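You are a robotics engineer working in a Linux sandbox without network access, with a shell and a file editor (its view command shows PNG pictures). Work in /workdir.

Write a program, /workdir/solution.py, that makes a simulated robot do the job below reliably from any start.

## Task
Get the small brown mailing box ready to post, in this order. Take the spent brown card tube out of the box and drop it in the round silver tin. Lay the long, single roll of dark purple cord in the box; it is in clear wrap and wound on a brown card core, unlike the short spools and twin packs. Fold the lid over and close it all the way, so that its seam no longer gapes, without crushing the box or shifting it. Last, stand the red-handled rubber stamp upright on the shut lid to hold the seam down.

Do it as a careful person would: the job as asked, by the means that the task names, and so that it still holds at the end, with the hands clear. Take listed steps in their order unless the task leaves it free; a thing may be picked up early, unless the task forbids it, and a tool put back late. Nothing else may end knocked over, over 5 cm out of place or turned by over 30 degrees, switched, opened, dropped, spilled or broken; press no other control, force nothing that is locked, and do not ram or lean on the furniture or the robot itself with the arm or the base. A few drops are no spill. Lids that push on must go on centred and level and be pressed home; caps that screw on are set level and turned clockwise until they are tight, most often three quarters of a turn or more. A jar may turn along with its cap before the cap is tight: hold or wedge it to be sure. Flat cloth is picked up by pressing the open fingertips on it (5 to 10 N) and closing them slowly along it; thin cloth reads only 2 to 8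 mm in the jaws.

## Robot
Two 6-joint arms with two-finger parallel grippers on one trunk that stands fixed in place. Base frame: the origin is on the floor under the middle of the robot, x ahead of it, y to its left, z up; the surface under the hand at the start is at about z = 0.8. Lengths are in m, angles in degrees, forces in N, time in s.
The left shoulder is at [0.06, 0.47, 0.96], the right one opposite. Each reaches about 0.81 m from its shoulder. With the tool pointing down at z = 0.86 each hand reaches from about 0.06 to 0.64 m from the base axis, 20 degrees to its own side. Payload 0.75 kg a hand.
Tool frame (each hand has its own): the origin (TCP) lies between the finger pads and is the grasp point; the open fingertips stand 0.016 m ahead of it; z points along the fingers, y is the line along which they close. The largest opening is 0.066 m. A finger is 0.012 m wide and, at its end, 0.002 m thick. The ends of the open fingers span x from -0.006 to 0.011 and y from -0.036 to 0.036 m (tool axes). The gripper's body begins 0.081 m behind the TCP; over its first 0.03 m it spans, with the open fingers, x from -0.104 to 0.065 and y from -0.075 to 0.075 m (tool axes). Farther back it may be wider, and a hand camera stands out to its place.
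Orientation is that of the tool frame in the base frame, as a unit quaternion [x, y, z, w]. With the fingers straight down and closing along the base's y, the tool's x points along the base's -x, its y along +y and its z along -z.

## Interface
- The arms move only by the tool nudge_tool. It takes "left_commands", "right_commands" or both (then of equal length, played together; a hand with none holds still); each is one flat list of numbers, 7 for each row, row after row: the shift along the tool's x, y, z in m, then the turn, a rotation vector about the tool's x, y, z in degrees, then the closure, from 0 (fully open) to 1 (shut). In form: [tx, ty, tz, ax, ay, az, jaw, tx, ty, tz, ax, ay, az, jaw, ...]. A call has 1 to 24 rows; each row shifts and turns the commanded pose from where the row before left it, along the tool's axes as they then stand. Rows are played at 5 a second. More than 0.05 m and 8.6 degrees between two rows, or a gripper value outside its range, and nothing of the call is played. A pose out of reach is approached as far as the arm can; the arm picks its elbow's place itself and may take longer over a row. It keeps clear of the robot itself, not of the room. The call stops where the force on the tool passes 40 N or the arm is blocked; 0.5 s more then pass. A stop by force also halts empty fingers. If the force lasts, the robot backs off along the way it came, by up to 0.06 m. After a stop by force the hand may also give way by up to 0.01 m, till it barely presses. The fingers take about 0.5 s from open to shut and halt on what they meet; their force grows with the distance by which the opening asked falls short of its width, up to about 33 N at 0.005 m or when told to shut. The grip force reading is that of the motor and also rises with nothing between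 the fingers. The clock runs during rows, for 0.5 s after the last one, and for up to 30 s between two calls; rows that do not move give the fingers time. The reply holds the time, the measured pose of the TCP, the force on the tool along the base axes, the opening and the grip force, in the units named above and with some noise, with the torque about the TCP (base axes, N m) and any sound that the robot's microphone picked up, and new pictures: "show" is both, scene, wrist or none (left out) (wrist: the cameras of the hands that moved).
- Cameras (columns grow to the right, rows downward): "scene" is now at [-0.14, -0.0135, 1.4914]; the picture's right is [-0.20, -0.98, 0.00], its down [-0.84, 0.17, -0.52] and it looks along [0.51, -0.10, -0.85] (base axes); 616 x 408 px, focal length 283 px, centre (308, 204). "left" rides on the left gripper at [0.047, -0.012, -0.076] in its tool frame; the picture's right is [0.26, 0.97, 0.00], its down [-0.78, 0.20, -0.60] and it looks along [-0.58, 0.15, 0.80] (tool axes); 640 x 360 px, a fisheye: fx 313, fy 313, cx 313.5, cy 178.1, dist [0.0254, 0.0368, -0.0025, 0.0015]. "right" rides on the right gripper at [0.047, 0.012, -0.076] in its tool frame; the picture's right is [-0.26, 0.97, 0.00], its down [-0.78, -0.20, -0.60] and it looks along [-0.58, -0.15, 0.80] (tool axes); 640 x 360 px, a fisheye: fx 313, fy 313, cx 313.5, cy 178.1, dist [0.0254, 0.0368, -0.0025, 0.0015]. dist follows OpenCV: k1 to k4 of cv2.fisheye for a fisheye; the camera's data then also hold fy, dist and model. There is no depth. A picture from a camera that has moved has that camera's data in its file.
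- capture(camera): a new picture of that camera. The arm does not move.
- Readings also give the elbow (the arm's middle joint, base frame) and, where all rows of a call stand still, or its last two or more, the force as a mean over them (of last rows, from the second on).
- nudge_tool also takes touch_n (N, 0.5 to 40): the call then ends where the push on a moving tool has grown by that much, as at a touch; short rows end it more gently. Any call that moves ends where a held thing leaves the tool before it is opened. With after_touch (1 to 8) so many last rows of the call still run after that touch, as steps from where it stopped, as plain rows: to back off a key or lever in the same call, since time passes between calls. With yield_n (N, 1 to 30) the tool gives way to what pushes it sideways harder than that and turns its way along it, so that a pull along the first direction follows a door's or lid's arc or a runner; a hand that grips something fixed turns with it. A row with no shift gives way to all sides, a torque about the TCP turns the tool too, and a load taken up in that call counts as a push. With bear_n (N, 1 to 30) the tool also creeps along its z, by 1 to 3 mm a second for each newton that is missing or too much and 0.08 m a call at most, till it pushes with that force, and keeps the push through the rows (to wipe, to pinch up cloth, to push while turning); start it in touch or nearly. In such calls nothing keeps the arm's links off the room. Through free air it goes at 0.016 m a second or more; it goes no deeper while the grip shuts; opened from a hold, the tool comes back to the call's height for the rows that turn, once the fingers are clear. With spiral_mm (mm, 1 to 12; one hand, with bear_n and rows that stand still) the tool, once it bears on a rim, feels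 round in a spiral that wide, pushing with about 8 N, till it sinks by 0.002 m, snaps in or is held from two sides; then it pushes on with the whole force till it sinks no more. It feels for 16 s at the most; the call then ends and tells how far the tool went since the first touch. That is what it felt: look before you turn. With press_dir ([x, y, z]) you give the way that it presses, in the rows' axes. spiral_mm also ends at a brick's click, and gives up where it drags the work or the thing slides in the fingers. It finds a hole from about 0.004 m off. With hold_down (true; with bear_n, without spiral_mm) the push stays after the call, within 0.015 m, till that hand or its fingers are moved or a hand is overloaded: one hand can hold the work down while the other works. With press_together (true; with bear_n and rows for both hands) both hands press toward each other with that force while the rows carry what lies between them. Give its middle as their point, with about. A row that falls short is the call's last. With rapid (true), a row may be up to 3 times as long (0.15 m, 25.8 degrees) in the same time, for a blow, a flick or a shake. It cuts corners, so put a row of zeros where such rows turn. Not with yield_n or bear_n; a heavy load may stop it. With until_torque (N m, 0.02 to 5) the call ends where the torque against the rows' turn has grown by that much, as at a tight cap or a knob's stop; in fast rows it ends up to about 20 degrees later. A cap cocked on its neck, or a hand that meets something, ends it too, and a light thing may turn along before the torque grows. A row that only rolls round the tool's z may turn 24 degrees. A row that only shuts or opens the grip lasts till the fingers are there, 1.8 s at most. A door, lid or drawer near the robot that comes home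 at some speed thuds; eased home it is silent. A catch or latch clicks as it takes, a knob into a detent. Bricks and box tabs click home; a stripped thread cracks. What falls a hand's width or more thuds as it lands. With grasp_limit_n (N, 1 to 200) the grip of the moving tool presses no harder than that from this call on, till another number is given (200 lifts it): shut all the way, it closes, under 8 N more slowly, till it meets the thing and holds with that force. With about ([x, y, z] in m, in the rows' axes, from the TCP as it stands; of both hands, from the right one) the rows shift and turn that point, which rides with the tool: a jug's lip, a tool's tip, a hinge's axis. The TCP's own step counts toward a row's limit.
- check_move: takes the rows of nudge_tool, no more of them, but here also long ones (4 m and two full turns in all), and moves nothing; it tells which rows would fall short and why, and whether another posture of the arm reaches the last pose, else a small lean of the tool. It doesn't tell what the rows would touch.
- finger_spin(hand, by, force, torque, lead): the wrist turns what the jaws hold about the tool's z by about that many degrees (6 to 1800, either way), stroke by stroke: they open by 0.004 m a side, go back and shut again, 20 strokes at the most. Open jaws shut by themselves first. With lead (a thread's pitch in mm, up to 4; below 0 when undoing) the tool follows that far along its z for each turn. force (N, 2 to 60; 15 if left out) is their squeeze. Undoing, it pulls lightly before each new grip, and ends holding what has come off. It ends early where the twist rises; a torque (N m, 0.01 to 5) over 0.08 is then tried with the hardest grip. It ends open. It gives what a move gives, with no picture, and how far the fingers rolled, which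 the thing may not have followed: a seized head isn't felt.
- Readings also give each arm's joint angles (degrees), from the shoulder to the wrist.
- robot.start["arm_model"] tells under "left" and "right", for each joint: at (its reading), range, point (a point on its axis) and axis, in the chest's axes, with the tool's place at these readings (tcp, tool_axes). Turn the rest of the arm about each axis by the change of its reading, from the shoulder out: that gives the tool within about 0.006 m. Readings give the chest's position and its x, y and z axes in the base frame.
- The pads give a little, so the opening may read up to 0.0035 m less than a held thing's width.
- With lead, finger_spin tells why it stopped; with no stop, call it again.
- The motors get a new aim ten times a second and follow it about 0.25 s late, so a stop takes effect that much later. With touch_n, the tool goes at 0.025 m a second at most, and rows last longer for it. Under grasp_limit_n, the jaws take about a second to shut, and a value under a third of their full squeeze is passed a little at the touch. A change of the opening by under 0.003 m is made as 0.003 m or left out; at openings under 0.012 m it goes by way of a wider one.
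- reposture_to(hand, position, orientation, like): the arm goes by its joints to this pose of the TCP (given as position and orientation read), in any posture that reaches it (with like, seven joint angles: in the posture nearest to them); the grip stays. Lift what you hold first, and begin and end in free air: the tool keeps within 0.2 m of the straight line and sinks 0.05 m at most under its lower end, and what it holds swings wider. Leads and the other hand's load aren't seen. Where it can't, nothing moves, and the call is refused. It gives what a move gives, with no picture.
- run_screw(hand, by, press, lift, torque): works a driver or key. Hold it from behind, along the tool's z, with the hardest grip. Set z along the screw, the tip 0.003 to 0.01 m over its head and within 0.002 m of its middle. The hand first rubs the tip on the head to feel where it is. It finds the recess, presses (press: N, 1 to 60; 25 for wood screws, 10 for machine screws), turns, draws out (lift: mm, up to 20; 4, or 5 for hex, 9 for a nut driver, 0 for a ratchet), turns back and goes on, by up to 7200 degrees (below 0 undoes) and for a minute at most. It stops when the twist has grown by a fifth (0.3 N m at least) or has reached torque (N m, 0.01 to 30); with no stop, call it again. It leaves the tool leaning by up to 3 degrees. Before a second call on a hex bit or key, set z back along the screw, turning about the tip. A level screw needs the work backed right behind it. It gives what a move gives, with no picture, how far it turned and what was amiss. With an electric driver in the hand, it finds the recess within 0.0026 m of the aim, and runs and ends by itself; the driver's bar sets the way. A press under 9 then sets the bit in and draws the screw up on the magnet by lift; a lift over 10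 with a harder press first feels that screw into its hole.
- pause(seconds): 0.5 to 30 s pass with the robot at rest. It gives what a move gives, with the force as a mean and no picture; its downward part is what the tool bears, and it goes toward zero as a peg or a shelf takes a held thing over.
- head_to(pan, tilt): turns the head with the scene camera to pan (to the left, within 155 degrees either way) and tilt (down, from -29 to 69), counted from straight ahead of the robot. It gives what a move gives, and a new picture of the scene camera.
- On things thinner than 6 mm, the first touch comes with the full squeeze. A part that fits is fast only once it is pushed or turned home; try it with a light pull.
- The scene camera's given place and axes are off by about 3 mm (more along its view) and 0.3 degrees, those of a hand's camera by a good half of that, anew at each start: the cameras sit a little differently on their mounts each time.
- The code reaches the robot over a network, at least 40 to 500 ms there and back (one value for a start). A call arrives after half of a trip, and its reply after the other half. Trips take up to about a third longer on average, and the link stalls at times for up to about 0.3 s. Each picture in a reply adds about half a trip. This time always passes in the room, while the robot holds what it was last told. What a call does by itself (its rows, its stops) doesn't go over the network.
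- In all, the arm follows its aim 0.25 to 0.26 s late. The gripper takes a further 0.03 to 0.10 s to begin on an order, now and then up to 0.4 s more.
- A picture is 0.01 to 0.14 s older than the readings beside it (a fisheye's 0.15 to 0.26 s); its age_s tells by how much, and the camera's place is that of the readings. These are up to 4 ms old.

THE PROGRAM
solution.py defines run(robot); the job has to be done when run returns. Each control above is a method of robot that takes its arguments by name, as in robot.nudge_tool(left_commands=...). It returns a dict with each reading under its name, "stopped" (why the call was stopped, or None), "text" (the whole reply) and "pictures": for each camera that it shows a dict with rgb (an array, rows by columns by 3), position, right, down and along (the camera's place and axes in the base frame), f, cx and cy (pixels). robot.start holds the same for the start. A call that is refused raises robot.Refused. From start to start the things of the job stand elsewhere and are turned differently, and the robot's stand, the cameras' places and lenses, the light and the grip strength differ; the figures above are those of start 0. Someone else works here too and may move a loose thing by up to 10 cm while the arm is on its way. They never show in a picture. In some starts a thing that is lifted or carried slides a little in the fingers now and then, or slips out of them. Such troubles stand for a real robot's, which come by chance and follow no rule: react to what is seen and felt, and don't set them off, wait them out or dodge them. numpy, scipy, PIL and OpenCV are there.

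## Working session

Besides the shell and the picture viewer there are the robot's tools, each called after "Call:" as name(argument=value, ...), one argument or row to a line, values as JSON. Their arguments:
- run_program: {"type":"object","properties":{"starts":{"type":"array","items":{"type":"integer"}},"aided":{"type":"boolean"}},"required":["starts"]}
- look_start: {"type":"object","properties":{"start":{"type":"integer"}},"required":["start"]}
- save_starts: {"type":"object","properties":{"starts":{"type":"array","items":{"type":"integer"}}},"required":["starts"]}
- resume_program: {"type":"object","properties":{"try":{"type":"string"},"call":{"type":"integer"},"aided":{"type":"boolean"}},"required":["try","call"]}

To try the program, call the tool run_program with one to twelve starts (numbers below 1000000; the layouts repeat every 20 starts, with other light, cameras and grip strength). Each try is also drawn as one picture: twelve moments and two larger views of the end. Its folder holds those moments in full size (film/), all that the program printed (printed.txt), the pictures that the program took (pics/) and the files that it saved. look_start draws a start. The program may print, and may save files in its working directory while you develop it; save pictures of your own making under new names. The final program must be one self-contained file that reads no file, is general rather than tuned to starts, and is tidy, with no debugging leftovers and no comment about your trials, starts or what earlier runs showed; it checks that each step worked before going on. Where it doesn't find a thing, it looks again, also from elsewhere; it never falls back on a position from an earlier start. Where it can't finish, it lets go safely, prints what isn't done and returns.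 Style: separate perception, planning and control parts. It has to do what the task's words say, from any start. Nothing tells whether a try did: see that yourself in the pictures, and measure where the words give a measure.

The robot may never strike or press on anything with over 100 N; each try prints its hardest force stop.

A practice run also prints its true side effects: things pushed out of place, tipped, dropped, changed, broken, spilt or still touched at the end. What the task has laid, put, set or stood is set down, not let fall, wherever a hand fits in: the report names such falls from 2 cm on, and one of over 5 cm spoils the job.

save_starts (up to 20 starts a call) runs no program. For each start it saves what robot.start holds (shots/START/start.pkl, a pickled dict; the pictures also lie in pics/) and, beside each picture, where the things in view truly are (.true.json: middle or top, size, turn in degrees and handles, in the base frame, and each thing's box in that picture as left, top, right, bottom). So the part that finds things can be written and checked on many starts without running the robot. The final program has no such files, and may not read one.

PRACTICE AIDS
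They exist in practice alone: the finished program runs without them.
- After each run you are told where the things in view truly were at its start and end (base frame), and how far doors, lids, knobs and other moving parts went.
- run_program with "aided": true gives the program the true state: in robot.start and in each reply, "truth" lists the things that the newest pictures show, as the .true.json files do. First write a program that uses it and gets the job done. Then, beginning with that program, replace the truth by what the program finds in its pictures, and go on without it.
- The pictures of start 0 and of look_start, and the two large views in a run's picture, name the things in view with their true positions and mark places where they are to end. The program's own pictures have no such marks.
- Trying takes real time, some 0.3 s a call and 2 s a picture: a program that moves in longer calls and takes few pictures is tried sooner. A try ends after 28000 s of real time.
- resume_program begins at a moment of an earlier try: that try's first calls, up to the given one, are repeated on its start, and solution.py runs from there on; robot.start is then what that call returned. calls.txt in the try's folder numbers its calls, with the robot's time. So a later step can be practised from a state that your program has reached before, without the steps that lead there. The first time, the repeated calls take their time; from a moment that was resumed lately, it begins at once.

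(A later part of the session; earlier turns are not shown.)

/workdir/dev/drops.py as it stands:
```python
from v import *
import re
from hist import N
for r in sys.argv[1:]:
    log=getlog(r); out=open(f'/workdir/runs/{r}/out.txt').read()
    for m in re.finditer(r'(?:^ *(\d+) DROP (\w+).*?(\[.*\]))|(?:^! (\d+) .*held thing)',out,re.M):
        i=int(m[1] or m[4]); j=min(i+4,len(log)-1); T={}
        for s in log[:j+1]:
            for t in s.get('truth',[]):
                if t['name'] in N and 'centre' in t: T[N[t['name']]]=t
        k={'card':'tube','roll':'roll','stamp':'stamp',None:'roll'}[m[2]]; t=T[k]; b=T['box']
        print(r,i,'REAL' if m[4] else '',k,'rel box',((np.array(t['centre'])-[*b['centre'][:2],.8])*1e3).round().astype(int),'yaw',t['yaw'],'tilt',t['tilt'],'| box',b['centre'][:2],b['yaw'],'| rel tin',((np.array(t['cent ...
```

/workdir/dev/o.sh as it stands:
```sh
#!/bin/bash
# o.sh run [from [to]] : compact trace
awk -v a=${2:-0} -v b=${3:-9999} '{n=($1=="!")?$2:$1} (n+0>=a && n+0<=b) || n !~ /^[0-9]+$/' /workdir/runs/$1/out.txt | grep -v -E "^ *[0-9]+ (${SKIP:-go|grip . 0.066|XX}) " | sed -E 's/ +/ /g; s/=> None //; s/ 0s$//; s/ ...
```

Call:
run_program(
  starts=[40,41,44,46,49,57],
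  aided=true,
)

```text
start 40: the program ran to its end; ended at 348 s after 119 calls; force stops 0; side effects: none; picture: runs/020_start40/film.png
truly, at the start (base frame, m): spent card core middle [0.39, 0.0, 0.825], turned -90.0 degrees; scrap tin top [0.449, -0.274, 0.804], turned -103.0 degrees; wrapped purple cone middle [0.444, 0.176, 0.815], turned -90.0 degrees; mailing box top [0.39, 0.0, 0.804], turned 90.0 degrees; mailing box lid middle [0.318, 0.0, 0.901], turned to 110.0 degrees (shut 0.0, open 115.0); rubber stamp middle [0.276, -0.201, 0.839], turned -111.0 degrees; mailing box top top [0.314, 0.0, 0.905], turned 90.0 degrees; scrap tin middle [0.449, -0.274, 0.825], turned -103.0 degrees; kraft mailing box middle [0.39, 0.0, 0.821], turned 90.0 degrees; prussian blue cord spool middle [0.603, 0.118, 0.922], turned -90.0 degrees; bench scale tare button middle [0.544, -0.255, 0.819], slid to -0.0 (shut 0.0, open 0.002); whale-fall blue cord spool middle [0.603, 0.089, 0.922], turned -90.0 degrees; iceland blue cord spool middle [0.603, 0.148, 0.922], turned -90.0 degrees; jade blue cord spool middle [0.603, 0.059, 0.922], turned -90.0 degrees; wave blue cord spool middle [0.632, 0.118, 0.956], turned -90.0 degrees; moonlight blue cord spool middle [0.632, 0.088, 0.956], turned -90.0 degrees
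truly, at the end (base frame, m): spent card core middle [0.441, -0.268, 0.815], turned -60.0 degrees; scrap tin top [0.449, -0.271, 0.804], turned -102.0 degrees; wrapped purple cone middle [0.396, -0.022, 0.825], turned 4.0 degrees; mailing box top [0.396, -0.012, 0.804], turned 88.0 degrees; mailing box lid middle [0.404, -0.012, 0.852], turned to 9.4 degrees (shut 0.0, open 115.0); rubber stamp middle [0.276, -0.201, 0.839], turned -111.0 degrees; mailing box top top [0.41, -0.012, 0.855], turned 88.0 degrees; sponge middle [0.32, -0.6, 0.816]; scrap tin middle [0.449, -0.271, 0.825], turned -102.0 degrees; spray bottle trigger middle [0.388, -0.807, 1.025], turned to -0.0 degrees (shut 0.0, open 20.0); empty bobbin middle [0.535, 0.545, 0.822], turned 110.0 degrees; wrapped coral spool middle [0.538, 0.336, 0.814], turned 72.0 degrees; wrapped ivory spool middle [0.554, 0.444, 0.814], turned 46.0 degrees; wrapped lilac spool middle [0.527, 0.292, 0.814], turned 174.0 degrees; red cord sample sachet middle [0.55, -0.565, 0.801], turned -86.0 degrees; blue cord cone middle [0.605, 0.5, 0.862], turned -90.0 degrees
truly, parts that move: mailing box lid turns from 0 (shut) to 115 (open) degrees: 110 at the start, 8.7 to 110.6 on the way, 9.4 at the end; bench scale tare button slides from 0 (shut) to 2 (open) mm: -0 at the start, -0 to -0 on the way, -0 at the end; spray bottle trigger turns from 0 (shut) to 20 (open) degrees: -0 at the start, -0 to -0 on the way, -0 at the end
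Stopped: the lid would not shut
Stopped: the lid would not shut.
Not done: close the lid; stand the stamp on the lid.

start 41: the program ran to its end; ended at 782 s after 283 calls; force stops 0; side effects: mailer was pushed out of place; picture: runs/020_start41/film.png
truly, at the start (base frame, m): spent card core middle [0.39, 0.0, 0.825], turned -90.0 degrees; scrap tin top [0.327, -0.153, 0.804], turned 58.0 degrees; wrapped purple cone middle [0.444, 0.176, 0.815], turned -90.0 degrees; mailing box top [0.39, 0.0, 0.804], turned 90.0 degrees; mailing box lid middle [0.318, 0.0, 0.901], turned to 110.0 degrees (shut 0.0, open 115.0); rubber stamp middle [0.267, -0.297, 0.839], turned 113.0 degrees; mailing box top top [0.314, 0.0, 0.905], turned 90.0 degrees; scrap tin middle [0.327, -0.153, 0.825], turned 58.0 degrees; kraft mailing box middle [0.39, 0.0, 0.821], turned 90.0 degrees; whale-fall blue cord spool middle [0.603, 0.089, 0.922], turned -90.0 degrees; jade blue cord spool middle [0.603, 0.059, 0.922], turned -90.0 degrees; prussian blue cord spool middle [0.603, 0.118, 0.922], turned -90.0 degrees; iceland blue cord spool middle [0.603, 0.148, 0.922], turned -90.0 degrees; kraft sample tray middle [0.62, 0.08, 0.944], turned -90.0 degrees; moonlight blue cord spool middle [0.632, 0.088, 0.956], turned -90.0 degrees; wave blue cord spool middle [0.632, 0.118, 0.956], turned -90.0 degrees
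truly, at the end (base frame, m): spent card core middle [0.33, -0.144, 0.815], turned 167.0 degrees; scrap tin top [0.326, -0.152, 0.804], turned 59.0 degrees; mailing box top [0.372, 0.052, 0.804], turned 100.0 degrees; mailing box lid middle [0.381, 0.054, 0.842], turned to -0.0 degrees (shut 0.0, open 115.0); rubber stamp middle [0.386, 0.052, 0.883], turned 104.0 degrees; mailing box top top [0.387, 0.055, 0.844], turned 100.0 degrees; sponge middle [0.32, -0.6, 0.816]; scrap tin middle [0.326, -0.152, 0.825], turned 59.0 degrees; wrapped ivory spool middle [0.554, 0.444, 0.814], turned 46.0 degrees; wrapped coral spool middle [0.538, 0.336, 0.814], turned 72.0 degrees; wrapped lilac spool middle [0.527, 0.292, 0.814], turned 174.0 degrees; red cord sample sachet middle [0.55, -0.565, 0.801], turned -86.0 degrees; blue cord cone middle [0.605, 0.5, 0.862], turned -90.0 degrees; blossom twin pack middle [0.585, 0.389, 0.814], turned -52.0 degrees; bench scale tare button middle [0.544, -0.255, 0.819], slid to -0.0 (shut 0.0, open 0.002); green cord sample sachet middle [0.54, -0.645, 0.801], turned -96.0 degrees
truly, parts that move: mailing box lid turns from 0 (shut) to 115 (open) degrees: 110 at the start, -0 to 115 on the way, -0 at the end; bench scale tare button slides from 0 (shut) to 2 (open) mm: -0 at the start, -0 to -0 on the way, -0 at the end; spray bottle trigger turns from 0 (shut) to 20 (open) degrees: -0 at the start, -0 to -0 on the way, -0 at the end
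The box is ready to post.

start 44: the program ran to its end; ended at 646 s after 224 calls; force stops 0; side effects: none; picture: runs/020_start44/film.png
truly, at the start (base frame, m): spent card core middle [0.39, 0.0, 0.825], turned -90.0 degrees; scrap tin top [0.445, -0.243, 0.804], turned 166.0 degrees; wrapped purple cone middle [0.444, 0.176, 0.815], turned -90.0 degrees; mailing box top [0.39, 0.0, 0.804], turned 90.0 degrees; mailing box lid middle [0.318, 0.0, 0.901], turned to 110.0 degrees (shut 0.0, open 115.0); rubber stamp middle [0.368, -0.342, 0.839], turned -89.0 degrees; mailing box top top [0.314, 0.0, 0.905], turned 90.0 degrees; scrap tin middle [0.445, -0.243, 0.825], turned 166.0 degrees; kraft mailing box middle [0.39, 0.0, 0.821], turned 90.0 degrees; bench scale tare button middle [0.544, -0.255, 0.819], slid to -0.0 (shut 0.0, open 0.002); navy twin pack middle [0.562, -0.06, 0.814], turned -93.0 degrees; whale-fall blue cord spool middle [0.603, 0.089, 0.922], turned -90.0 degrees; prussian blue cord spool middle [0.603, 0.118, 0.922], turned -90.0 degrees; jade blue cord spool middle [0.603, 0.059, 0.922], turned -90.0 degrees; iceland blue cord spool middle [0.603, 0.148, 0.922], turned -90.0 degrees; bench scale middle [0.63, -0.2, 0.809], turned -90.0 degrees
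truly, at the end (base frame, m): spent card core middle [0.44, -0.244, 0.815], turned 121.0 degrees; scrap tin top [0.448, -0.24, 0.804], turned 168.0 degrees; wrapped purple cone middle [0.386, -0.005, 0.817], turned -1.0 degrees; mailing box top [0.386, 0.008, 0.804], turned 90.0 degrees; mailing box lid middle [0.395, 0.008, 0.842], turned to -0.0 degrees (shut 0.0, open 115.0); rubber stamp middle [0.406, 0.012, 0.883], turned -59.0 degrees; mailing box top top [0.401, 0.008, 0.844], turned 90.0 degrees; sponge middle [0.32, -0.6, 0.816]; scrap tin middle [0.448, -0.24, 0.825], turned 168.0 degrees; empty bobbin middle [0.525, 0.59, 0.822], turned 70.0 degrees; wrapped ivory spool middle [0.554, 0.443, 0.814], turned 46.0 degrees; wrapped coral spool middle [0.538, 0.336, 0.814], turned 72.0 degrees; red cord sample sachet middle [0.55, -0.565, 0.801], turned -86.0 degrees; wrapped lilac spool middle [0.527, 0.291, 0.814], turned 174.0 degrees; blue cord cone middle [0.605, 0.5, 0.862], turned -90.0 degrees; green cord sample sachet middle [0.54, -0.645, 0.801], turned -96.0 degrees
truly, parts that move: mailing box lid turns from 0 (shut) to 115 (open) degrees: 110 at the start, -0 to 110.7 on the way, -0 at the end; bench scale tare button slides from 0 (shut) to 2 (open) mm: -0 at the start, -0 to -0 on the way, -0 at the end
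! 184 None ['heard: thud']
The box is ready to post.

start 46: the program ran to its end; ended at 482 s after 168 calls; force stops 0; side effects: none; picture: runs/020_start46/film.png
truly, at the start (base frame, m): spent card core middle [0.39, 0.0, 0.825], turned -90.0 degrees; scrap tin top [0.44, -0.137, 0.804], turned 20.0 degrees; wrapped purple cone middle [0.444, 0.176, 0.815], turned -90.0 degrees; mailing box top [0.39, 0.0, 0.804], turned 90.0 degrees; mailing box lid middle [0.318, 0.0, 0.901], turned to 110.0 degrees (shut 0.0, open 115.0); rubber stamp middle [0.296, -0.259, 0.839], turned -105.0 degrees; mailing box top top [0.314, 0.0, 0.905], turned 90.0 degrees; kraft mailing box middle [0.39, 0.0, 0.821], turned 90.0 degrees; scrap tin middle [0.44, -0.137, 0.825], turned 20.0 degrees; whale-fall blue cord spool middle [0.603, 0.089, 0.922], turned -90.0 degrees; prussian blue cord spool middle [0.603, 0.118, 0.922], turned -90.0 degrees; jade blue cord spool middle [0.603, 0.059, 0.922], turned -90.0 degrees; iceland blue cord spool middle [0.603, 0.148, 0.922], turned -90.0 degrees; moonlight blue cord spool middle [0.632, 0.088, 0.956], turned -90.0 degrees; wave blue cord spool middle [0.632, 0.118, 0.956], turned -90.0 degrees; kraft sample tray middle [0.62, 0.08, 0.944], turned -90.0 degrees
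truly, at the end (base frame, m): spent card core middle [0.443, -0.146, 0.815], turned -150.0 degrees; scrap tin top [0.44, -0.137, 0.804], turned 20.0 degrees; mailing box top [0.4, -0.005, 0.804], turned 92.0 degrees; mailing box lid middle [0.409, -0.004, 0.842], turned to -0.0 degrees (shut 0.0, open 115.0); rubber stamp middle [0.424, 0.0, 0.883], turned -79.0 degrees; mailing box top top [0.415, -0.004, 0.844], turned 92.0 degrees; sponge middle [0.32, -0.6, 0.816]; spray bottle trigger middle [0.388, -0.807, 1.025], turned to -0.0 degrees (shut 0.0, open 20.0); wrapped ivory spool middle [0.554, 0.443, 0.814], turned 46.0 degrees; wrapped coral spool middle [0.538, 0.336, 0.814], turned 72.0 degrees; red cord sample sachet middle [0.55, -0.565, 0.801], turned -86.0 degrees; wrapped lilac spool middle [0.527, 0.291, 0.814], turned 174.0 degrees; blue cord cone middle [0.605, 0.5, 0.862], turned -90.0 degrees; green cord sample sachet middle [0.54, -0.645, 0.801], turned -96.0 degrees; blossom twin pack middle [0.585, 0.389, 0.814], turned -52.0 degrees; scrap tin middle [0.44, -0.137, 0.825], turned 20.0 degrees
truly, parts that move: mailing box lid turns from 0 (shut) to 115 (open) degrees: 110 at the start, -0 to 115 on the way, -0 at the end; bench scale tare button slides from 0 (shut) to 2 (open) mm: -0 at the start, -0 to -0 on the way, -0 at the end; spray bottle trigger turns from 0 (shut) to 20 (open) degrees: -0 at the start, -0 to -0 on the way, -0 at the end
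The box is ready to post.

start 49: the program ran to its end; ended at 413 s after 157 calls; force stops 0; side effects: none; picture: runs/020_start49/film.png
truly, at the start (base frame, m): spent card core middle [0.39, 0.1, 0.825], turned -90.0 degrees; scrap tin top [0.448, -0.101, 0.804], turned 16.0 degrees; wrapped purple cone middle [0.444, 0.276, 0.815], turned -90.0 degrees; mailing box top [0.39, 0.1, 0.804], turned 90.0 degrees; mailing box lid middle [0.318, 0.1, 0.901], turned to 110.0 degrees (shut 0.0, open 115.0); rubber stamp middle [0.288, -0.133, 0.839], turned 130.0 degrees; mailing box top top [0.314, 0.1, 0.905], turned 90.0 degrees; kraft mailing box middle [0.39, 0.1, 0.821], turned 90.0 degrees; scrap tin middle [0.448, -0.101, 0.825], turned 16.0 degrees; iceland blue cord spool middle [0.603, 0.248, 0.922], turned -90.0 degrees; prussian blue cord spool middle [0.603, 0.218, 0.922], turned -90.0 degrees; whale-fall blue cord spool middle [0.603, 0.189, 0.922], turned -90.0 degrees; jade blue cord spool middle [0.603, 0.159, 0.922], turned -90.0 degrees; sea blue cord spool middle [0.632, 0.247, 0.956], turned -90.0 degrees; wave blue cord spool middle [0.632, 0.218, 0.956], turned -90.0 degrees; moonlight blue cord spool middle [0.632, 0.188, 0.956], turned -90.0 degrees
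truly, at the end (base frame, m): spent card core middle [0.442, -0.104, 0.825], turned -139.0 degrees; scrap tin top [0.448, -0.101, 0.804], turned 16.0 degrees; mailing box top [0.394, 0.097, 0.804], turned 90.0 degrees; mailing box lid middle [0.404, 0.097, 0.842], turned to -0.0 degrees (shut 0.0, open 115.0); rubber stamp middle [0.416, 0.093, 0.883], turned 172.0 degrees; mailing box top top [0.409, 0.097, 0.844], turned 90.0 degrees; sponge middle [0.32, -0.5, 0.816]; spray bottle trigger middle [0.388, -0.707, 1.025], turned to -0.0 degrees (shut 0.0, open 20.0); spray bottle middle [0.42, -0.725, 0.935], turned -30.0 degrees; wrapped lilac spool middle [0.527, 0.391, 0.814], turned 174.0 degrees; wrapped coral spool middle [0.538, 0.436, 0.814], turned 72.0 degrees; red cord sample sachet middle [0.55, -0.465, 0.801], turned -86.0 degrees; green cord sample sachet middle [0.54, -0.545, 0.801], turned -96.0 degrees; wrapped ivory spool middle [0.554, 0.543, 0.814], turned 46.0 degrees; yellow cord sample sachet middle [0.55, -0.625, 0.801], turned -81.0 degrees; blossom twin pack middle [0.585, 0.489, 0.814], turned -52.0 degrees
truly, parts that move: mailing box lid turns from 0 (shut) to 115 (open) degrees: 110 at the start, -0 to 110.2 on the way, -0 at the end; bench scale tare button slides from 0 (shut) to 2 (open) mm: -0 at the start, -0 to -0 on the way, -0 at the end; spray bottle trigger turns from 0 (shut) to 20 (open) degrees: -0 at the start, -0 to -0 on the way, -0 at the end
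! 108 None ['heard: thud']
The box is ready to post.

start 57: the program ran to its end; ended at 340 s after 136 calls; force stops 0; side effects: none; picture: runs/020_start57/film.png
truly, at the start (base frame, m): spent card core middle [0.39, 0.05, 0.825], turned -90.0 degrees; scrap tin top [0.417, -0.159, 0.804], turned 1.0 degrees; wrapped purple cone middle [0.444, 0.226, 0.815], turned -90.0 degrees; mailing box top [0.39, 0.05, 0.804], turned 90.0 degrees; mailing box lid middle [0.318, 0.05, 0.901], turned to 110.0 degrees (shut 0.0, open 115.0); rubber stamp middle [0.346, -0.078, 0.839], turned 81.0 degrees; mailing box top top [0.314, 0.05, 0.905], turned 90.0 degrees; kraft mailing box middle [0.39, 0.05, 0.821], turned 90.0 degrees; scrap tin middle [0.417, -0.159, 0.825], turned 1.0 degrees; prussian blue cord spool middle [0.603, 0.168, 0.922], turned -90.0 degrees; iceland blue cord spool middle [0.603, 0.198, 0.922], turned -90.0 degrees; whale-fall blue cord spool middle [0.603, 0.139, 0.922], turned -90.0 degrees; jade blue cord spool middle [0.603, 0.109, 0.922], turned -90.0 degrees; wave blue cord spool middle [0.632, 0.168, 0.956], turned -90.0 degrees; sea blue cord spool middle [0.632, 0.197, 0.956], turned -90.0 degrees; moonlight blue cord spool middle [0.632, 0.138, 0.956], turned -90.0 degrees
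truly, at the end (base frame, m): spent card core middle [0.421, -0.154, 0.825], turned 35.0 degrees; mailing box top [0.391, 0.042, 0.804], turned 89.0 degrees; mailing box lid middle [0.4, 0.042, 0.842], turned to -0.0 degrees (shut 0.0, open 115.0); rubber stamp middle [0.41, 0.041, 0.883], turned 95.0 degrees; mailing box top top [0.406, 0.041, 0.844], turned 89.0 degrees; sponge middle [0.32, -0.55, 0.816]; wrapped coral spool middle [0.538, 0.386, 0.814], turned 72.0 degrees; wrapped lilac spool middle [0.527, 0.341, 0.814], turned 174.0 degrees; wrapped ivory spool middle [0.554, 0.493, 0.814], turned 46.0 degrees; empty bobbin middle [0.535, 0.595, 0.822], turned 110.0 degrees; spray bottle middle [0.42, -0.775, 0.935], turned -30.0 degrees; red cord sample sachet middle [0.55, -0.515, 0.801], turned -86.0 degrees; empty bobbin middle [0.525, 0.64, 0.822], turned 70.0 degrees; green cord sample sachet middle [0.54, -0.595, 0.801], turned -96.0 degrees; scrap tin middle [0.417, -0.159, 0.825], turned 1.0 degrees; blossom twin pack middle [0.585, 0.439, 0.814], turned -52.0 degrees
truly, parts that move: mailing box lid turns from 0 (shut) to 115 (open) degrees: 110 at the start, -0 to 110.4 on the way, -0 at the end; bench scale tare button slides from 0 (shut) to 2 (open) mm: -0 at the start, -0 to -0 on the way, -0 at the end; spray bottle trigger turns from 0 (shut) to 20 (open) degrees: -0 at the start, -0 to -0 on the way, -0 at the end
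The box is ready to post.
```

```bash
cd /workdir/dev && python3 drops.py 020_start{40,41,44,46,49,57}; python3 hist.py box 020_start{40,41,44,46,57}; python3 hist.py roll 020_start40; cd ..;  SKIP='go|grip . .0|travel|settle|rise|bear_down|feel_floor|lower|find_in_hand|has_moved' bash dev/o.sh 020_start40 40 95 | sed -E 's/ e\[[^]]*\]//' | cut -c1-120 | grep -v "grip . \.0"
```

```text
020_start40 17  tube rel box [  20 -201   11] yaw 109.0 tilt 90 | box [0.39, 0.0] 90.0 | rel tin [-39  73]
020_start40 57  roll rel box [ 37 106  20] yaw 38.0 tilt 91 | box [0.389, -0.004] 88.0 | rel tin 
020_start41 16  tube rel box [ 34 -23  15] yaw 179.0 tilt 90 | box [0.39, 0.0] 90.0 | rel tin [ 97 130]
020_start41 138  roll rel box [ 78 101  20] yaw -102.0 tilt 91 | box [0.368, 0.055] 100.0 | rel tin 
020_start41 199  stamp rel box [  19 -140   15] yaw 140.0 tilt 91 | box [0.372, 0.053] 100.0 | rel tin [64 66]
020_start44 17  tube rel box [  30 -184   11] yaw -149.0 tilt 90 | box [0.39, 0.0] 90.0 | rel tin [-25  59]
020_start44 117  roll rel box [-28   8  21] yaw 2.0 tilt 91 | box [0.391, 0.0] 90.0 | rel tin 
020_start44 200  stamp rel box [  -6 -332   39] yaw -89.0 tilt 0 | box [0.386, 0.008] 90.0 | rel tin [-68 -84]
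020_start46 17  tube rel box [ 19 -34  15] yaw -170.0 tilt 90 | box [0.39, 0.0] 90.0 | rel tin [-31 103]
020_start46 93  roll rel box [ 46 131  14] yaw -159.0 tilt 91 | box [0.399, -0.004] 92.0 | rel tin 
020_start46 141  stamp rel box [  2 -69  83] yaw -94.0 tilt 0 | box [0.4, -0.004] 92.0 | rel tin [-38  64]
020_start49 19  tube rel box [  26 -118   21] yaw -122.0 tilt 0 | box [0.39, 0.1] 90.0 | rel tin [-32  83]
020_start49 76  roll rel box [ 52 131  14] yaw 173.0 tilt 91 | box [0.39, 0.1] 90.0 | rel tin 
020_start49 131  stamp rel box [ -91 -224   39] yaw 142.0 tilt 0 | box [0.394, 0.097] 90.0 | rel tin [-145  -26]
020_start57 16  tube rel box [  5 -53  25] yaw -102.0 tilt 0 | box [0.39, 0.05] 90.0 | rel tin [-22 156]
020_start57 58  roll rel box [  4 119  19] yaw 37.0 tilt 91 | box [0.39, 0.045] 89.0 | rel tin 
020_start57 112  stamp rel box [ 16 -16  83] yaw 96.0 tilt 0 | box [0.391, 0.042] 89.0 | rel tin [-10 185]
020_start40 56-57 box [389 -4 821 88 0] | 69-70 box [388 -6 821 88 0] | 84-85 box [392 -9 821 88 0] | 97-98 box [395 -12 821 88 0] | 107-108 box [397 -14 821 88 0] | 109-110 box [396 -12 821 88 0]
020_start41 26-27 box [393 4 823 90 2] | 27-28 box [376 3 821 90 0] | 28-29 box [372 1 821 90 0] | 42-43 box [399 10 826 94 6] | 43-44 box [402 10 826 94 6] | 45-46 box [400 16 825 96 6] | 46-47 box [380 24 825 98 5] | 47-48 box [375 24 821 98 0] | 61-62 box [366 42 821 100 0] | 62-63 box [364 47 821 101 0] | 74-75 box [362 45 821 101 0] | 77-78 box [363 47 821 100 0] | 78-79 box [361 38 821 99 0] | 92-93 box [366 49 821 99 0] | 93-94 box [368 55 821 100 0] | 163-164 box [371 55 821 101 0] | 171-172 box [372 53 821 100 0]
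020_start44 139-140 box [392 2 821 90 0] | 141-142 box [394 6 821 90 0] | 142-143 box [385 6 821 90 0] | 184-185 box [386 8 821 90 0]
020_start46 38-39 box [392 -1 821 90 0] | 39-40 box [395 -1 821 91 0] | 40-41 box [403 -4 821 91 0] | 43-44 box [400 -5 821 92 0]
020_start57 31-32 box [391 46 821 90 0] | 73-74 box [390 44 821 89 0] | 89-90 box [391 42 821 89 0]
020_start40 53-54 roll [445 164 817 -89 91] | 54-55 roll [447 162 843 -89 91] | 55-56 roll [ 438 157 842 -178 93] | 56-57 roll [426 102 820 38 91] | 69-70 roll [425 100 820 41 91] | 70-71 roll [427 99 846 41 91] | 71-72 roll [402 -17 890 5 92] | 74-75 roll [396 -17 876 5 92] | 75-76 roll [382 -16 828 5 92] | 76-77 roll [384 -16 825 4 91] | 84-85 roll [388 -19 824 4 91] | 97-98 roll [392 -22 824 4 91] | 107-108 roll [396 -24 824 4 91] | 109-110 roll [396 -22 825 4 91]
 42 align => S(.71 Tin[.4515 -.2697 .7999] z[0 0 1]) d[-1 -2 5]
 42 find => S(.98 Tube[.4431 -.2666 .8158] z[.85 .52 -0]) d[-0 -0 -0] 4s
 46 find => S(.85 Box[.3891 .0043] yaw .7 lid 110.7) 1s
 46 align => S(.96 Box[.3891 .0045] yaw .3 lid 110.4) d[-1 8 -1] 1s
 48 find => S(.73 Roll[.4323 .1733 .8149] z[1 .02 -0]) d[0 -0 0] 4s
 48 plan_move => T(11.7 L ([.431 .173 .82] <1,18,0>) -> ([.38 .006 .83] <-84,17,-16>) Box) 1s
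 50 align => S(.91 Roll[.4325 .1734 .8149] z[1 .01 -0]) d[-1 -3 2]
 54 grip L 0 12.000 at [.4343 .17 .8183] w.044 F[-6 4 4]
 55 pick L Roll ([.431 .173 .82] <1,18,0>) 0 => True
 57 DROP roll of cord row 8 at [.432 .08 .898]
 59 find => S(.86 Box[.3894 -.0002] yaw -1.2 lid 112.1) 1s
 60 find => S(.72 Tin[.4516 -.2663 .7999] z[0 0 1])
 60 note_slip L 1s
 63 align => S(.95 Box[.3896 -.0006] yaw -2.0 lid 111.2) d[1 -0 -0]
 63 find => S(.69 Roll[.4217 .1176 .815] z[-.57 .82 -0]) d[0 -0 0] 5s
 63 plan_move => T(9.3 L ([.421 .119 .82] <-55,18,0>) -> ([.388 .001 .828] <-89,18,-8>) Box) 1s
 66 align => S(.88 Roll[.4219 .1175 .815] z[-.58 .82 -0]) d[-1 -1 1]
 70 grip L 0 12.000 at [.4215 .1161 .8185] w.030 F[-9 9 2]
 71 pick L Roll ([.421 .119 .82] <-55,18,0>) 0 => True
 73 align => S(.00 Box[.3894 -.0002] yaw -1.2 lid 110.4) d[-0 0 -0]
 74 find => S(.79 Box[.3896 -.0022] yaw -1.7 lid 113.1) 1s
 78 put L <-89,18,-8> => True 1s
 81 align => S(.91 Box[.3895 -.0005] yaw -1.6 lid 111.6) d[1 1 1]
 81 find => S(.79 Roll[.3873 -.0095 .8191] z[-.03 1 0]) d[-0 -0 0] 6s
 82 grip L 0 5 at [.3856 .0594 .9547] w.000 F[7 -10 -0]
 91 find => S(.70 Box[.3939 .0053] yaw -1.5 lid 9.6) 1s
 94 find => S(.70 Box[.3939 .0053] yaw -1.5 lid 9.7)
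 94 align => S(.98 Box[.3938 .0052] yaw -1.4 lid 10.1) d[1 6 -0] 1s
 95 find => S(.70 Box[.3939 .0053] yaw -1.5 lid 9.9)
Stopped: the lid would not shut
Stopped: the lid would not shut.
Not done: close the lid; stand the stamp on the lid.
```

```bash
cd /workdir; SKIP='go|grip|travel|settle|rise|bear_down|feel_floor|lower|find_in_hand|has_moved' bash dev/o.sh 020_start41 17 235 | sed -E 's/ e\[[^]]*\]//' | cut -c1-115 | grep -v "align.*Box"; cd dev; python3 hist.py tube 020_start41
```

```text
 18 find => S(.86 Box[.3879 .003] yaw .5 lid 111.9) 1s
 19 find => S(.95 Tin[.3258 -.1495 .8] z[0 0 1])
 19 note_slip R 1s
 22 find => S(.62 Tube[.4232 -.0182 .8155] z[.05 1 -0]) d[-0 0 -0] 4s
 22 plan_move => T(inf None None -> None Tin) 2s
 22 plan_nudge => (R ([.435 -.021 .838] <0,10,8>) [-.028 0 0])
 25 align => S(.88 Tube[.4232 -.0183 .8155] z[.04 1 -0]) d[-1 3 -2]
 29 nudge Tube => True 1s
 33 find => S(.83 Box[.3691 .0033] yaw .3 lid 111.4) 1s
 33 find => S(.75 Tube[.4056 -.0189 .8157] z[.01 1 -.01]) d[-0 -0 -0] 4s
 33 plan_move => T(inf None None -> None Tin) 2s
 33 plan_nudge => (L ([.407 -.019 .836] <-180,-22,0>) [-.026 0 0])
 39 find => S(.86 Box[.3694 .0047] yaw .6 lid 111.3) 1s
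 42 align => S(.96 Tube[.4058 -.0187 .8157] z[.02 1 -.01]) d[-4 -6 0]
 48 nudge Tube => True 3s
 53 find => S(.89 Box[.3724 .0264] yaw 7.8 lid 115.2) 1s
 53 find => S(.74 Tube[.3649 .004 .8157] z[-.13 .99 -.01]) d[-0 -0 -0] 5s
 53 plan_move => T(inf None None -> None Tin) 2s
 53 plan_nudge => (L ([.379 -.021 .836] <15,-14,-16>) [-.008 .031 0])
 59 align => S(.98 Tube[.365 .0041 .8157] z[-.13 .99 -.01]) d[-3 -1 -3]
 63 nudge Tube => True
 67 find => S(.96 Box[.3615 .0493] yaw 10.8 lid 114.9)
 67 find => S(.93 Tube[.3554 .0271 .8156] z[-.22 .97 -.01]) d[0 0 -0] 4s
 67 plan_move => T(28.7 R ([.357 .019 .823] <-77,-46,0>) -> ([.326 -.15 .849] <75,2,0>) Tin) 2s
 72 align => S(.85 Tube[.3553 .0271 .8156] z[-.22 .98 -.01]) d[-1 -0 -2]
 79 pick R Tube ([.357 .019 .823] <-77,-46,0>) 0 => False 1s
 83 find => S(.74 Tube[.3556 .0274 .8156] z[-.18 .98 -0]) d[0 -0 -0] 5s
 83 plan_move => T(inf None None -> None Tin) 2s
 83 plan_nudge => (L ([.355 -.001 .836] <-15,-14,-16>) [.008 .031 0])
 88 align => S(.96 Tube[.3556 .0271 .8156] z[-.18 .98 -0]) d[0 6 -4]
 94 nudge Tube => True
 97 find => S(.70 Tube[.3734 .0376 .8158] z[-.28 .96 -0]) d[0 -0 -0] 5s
 97 plan_move => T(18.8 R ([.374 .035 .821] <-74,-30,0>) -> ([.325 -.15 .849] <75,10,0>) Tin) 3s
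 102 align => S(.99 Tube[.3735 .0379 .8158] z[-.27 .96 -0]) d[-3 -4 -1]
 110 pick R Tube ([.374 .035 .821] <-74,-30,0>) 0 => True
 113 align => S(.54 Tin[.3257 -.1493 .8] z[0 0 1]) d[-2 -0 1]
 120 put R <75,10,0> => True 2s
 123 align => S(.73 Tin[.3257 -.1492 .8] z[0 0 1]) d[-0 2 1]
 123 find => S(.90 Tube[.3294 -.1402 .8156] z[.23 .97 -0]) d[-0 -0 -0] 4s
 127 find => S(.82 Roll[.4329 .1717 .8165] z[-.98 -.02 .17]) d[0 -0 0] 4s
 127 plan_move => T(9.0 L ([.433 .172 .822] <1,2,0>) -> ([.355 .049 .83] <-76,12,-16>) Box) 1s
 131 align => S(.84 Roll[.4331 .1718 .8165] z[-.98 -.01 .17]) d[-3 -3 2]
 137 pick L Roll ([.433 .172 .822] <1,2,0>) 0 => True
 138 DROP roll of cord row 4 at [.433 .176 .845]
 140 find => S(.94 Box[.3653 .0587] yaw 11.8 lid 115.6)
 141 find => S(.81 Tin[.3256 -.1497 .8] z[0 0 1])
 141 note_slip L 1s
 144 find => S(.80 Roll[.4303 .1609 .8186] z[-.96 .28 .08]) d[0 0 -0] 5s
 144 plan_move => T(13.4 L ([.447 .156 .822] <-16,2,0>) -> ([.362 .04 .83] <-76,6,-16>) Box) 1s
 148 align => S(.86 Roll[.4304 .1609 .8186] z[-.97 .24 .08]) d[-3 1 1]
 155 pick L Roll ([.447 .156 .822] <-16,2,0>) 0 => True
 159 find => S(.94 Box[.367 .0579] yaw 11.1 lid 116.1) 1s
 165 put L <-76,6,-16> => True 1s
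 168 find => S(.82 Roll[.3734 .0614 .819] z[-.23 .97 0]) d[0 -0 -0] 6s
 178 find => S(.91 Box[.3713 .0559] yaw 10.6 lid -.4) 1s
 181 find => S(.91 Box[.3715 .0558] yaw 10.5 lid -.5) 1s
 182 find => S(.89 Box[.3714 .0557] yaw 10.6 lid -.4)
 185 find => S(.91 Stamp[.2672 -.2962 .8003] z[0 .01 1]) d[-0 -0 -0] 6s
 185 plan_move => T(5.9 R ([.267 -.296 .863] <45,18,0>) -> ([.388 .059 .905] <60,18,0>) Box)
 190 align => S(.87 Stamp[.2672 -.2964 .8003] z[0 .01 1]) d[-0 0 -1]
 198 pick R Stamp ([.267 -.296 .863] <45,18,0>) 0 => True
 199 DROP stamp row 19 at [.382 -.104 .956]
 201 find => S(.84 Box[.3714 .0558] yaw 10.7 lid -.4) 1s
 202 find => S(.77 Tin[.3257 -.1493 .8] z[0 0 1])
 202 note_slip R 1s
 205 align => S(.67 Tin[.3258 -.1492 .8] z[0 0 1]) d[-1 1 0]
 205 find => S(.70 Stamp[.3661 -.1123 .8146] z[.64 .77 -0]) d[-0 -0 -0] 7s
 205 plan_move => T(3.3 R ([.406 -.064 .82] <50,2,0>) -> ([.363 -.244 .82] <50,2,0>) None) 3s
 208 align => S(.97 Stamp[.3662 -.1123 .8146] z[.64 .77 -0]) d[0 2 -0]
 213 pick R Stamp ([.406 -.064 .82] <50,2,0>) 0 => True
 219 put R <50,2,0> => True 2s
 222 find => S(.75 Stamp[.3248 -.2901 .8149] z[.64 .76 -0]) d[-0 -0 -0] 7s
 222 plan_move => T(12.6 R ([.367 -.24 .82] <50,-22,0>) -> ([.383 .059 .907] <0,68,0>) Box)
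 225 align => S(.92 Stamp[.3249 -.29 .8149] z[.65 .76 -0]) d[0 0 -1]
 230 pick R Stamp ([.367 -.24 .82] <50,-22,0>) 0 => True
 234 find => S(.59 Box[.3916 .0583] yaw -.4 lid -2.6) 1s
The box is ready to post.
020_start41 14-15 tube [392 1 851 -90 0] | 15-16 tube [387 -22 815 -1 90] | 16-17 tube [424 -23 815 179 90] | 26-27 tube [428 -19 816 179 90] | 27-28 tube [411 -19 815 179 90] | 28-29 tube [406 -21 815 179 90] | 40-41 tube [408 -20 815 179 90] | 42-43 tube [ 364 -14 817 -176 90] | 43-44 tube [ 367 -14 817 -176 90] | 45-46 tube [ 365 -9 817 -174 90] | 46-47 tube [ 347 -3 816 -172 90] | 47-48 tube [354 -1 815 8 90] | 48-49 tube [366 1 815 8 90] | 61-62 tube [358 19 815 10 90] | 62-63 tube [357 25 815 12 90] | 74-75 tube [356 23 815 12 90] | 76-77 tube [357 25 815 11 90] | 78-79 tube [354 17 815 10 90] | 92-93 tube [359 31 815 11 90] | 93-94 tube [379 42 815 14 90] | 108-109 tube [ 376 42 816 -165 90] | 109-110 tube [ 375 40 843 -164 90] | 110-111 tube [ 334 -135 901 60 131] | 111-112 tube [ 328 -151 903 68 131] | 113-114 tube [ 328 -152 900 68 131] | 114-115 tube [ 327 -149 889 68 131] | 115-116 tube [ 327 -149 887 68 131] | 116-117 tube [ 328 -151 886 68 131] | 117-118 tube [ 327 -151 838 68 131] | 118-119 tube [ 330 -145 815 166 90]
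```

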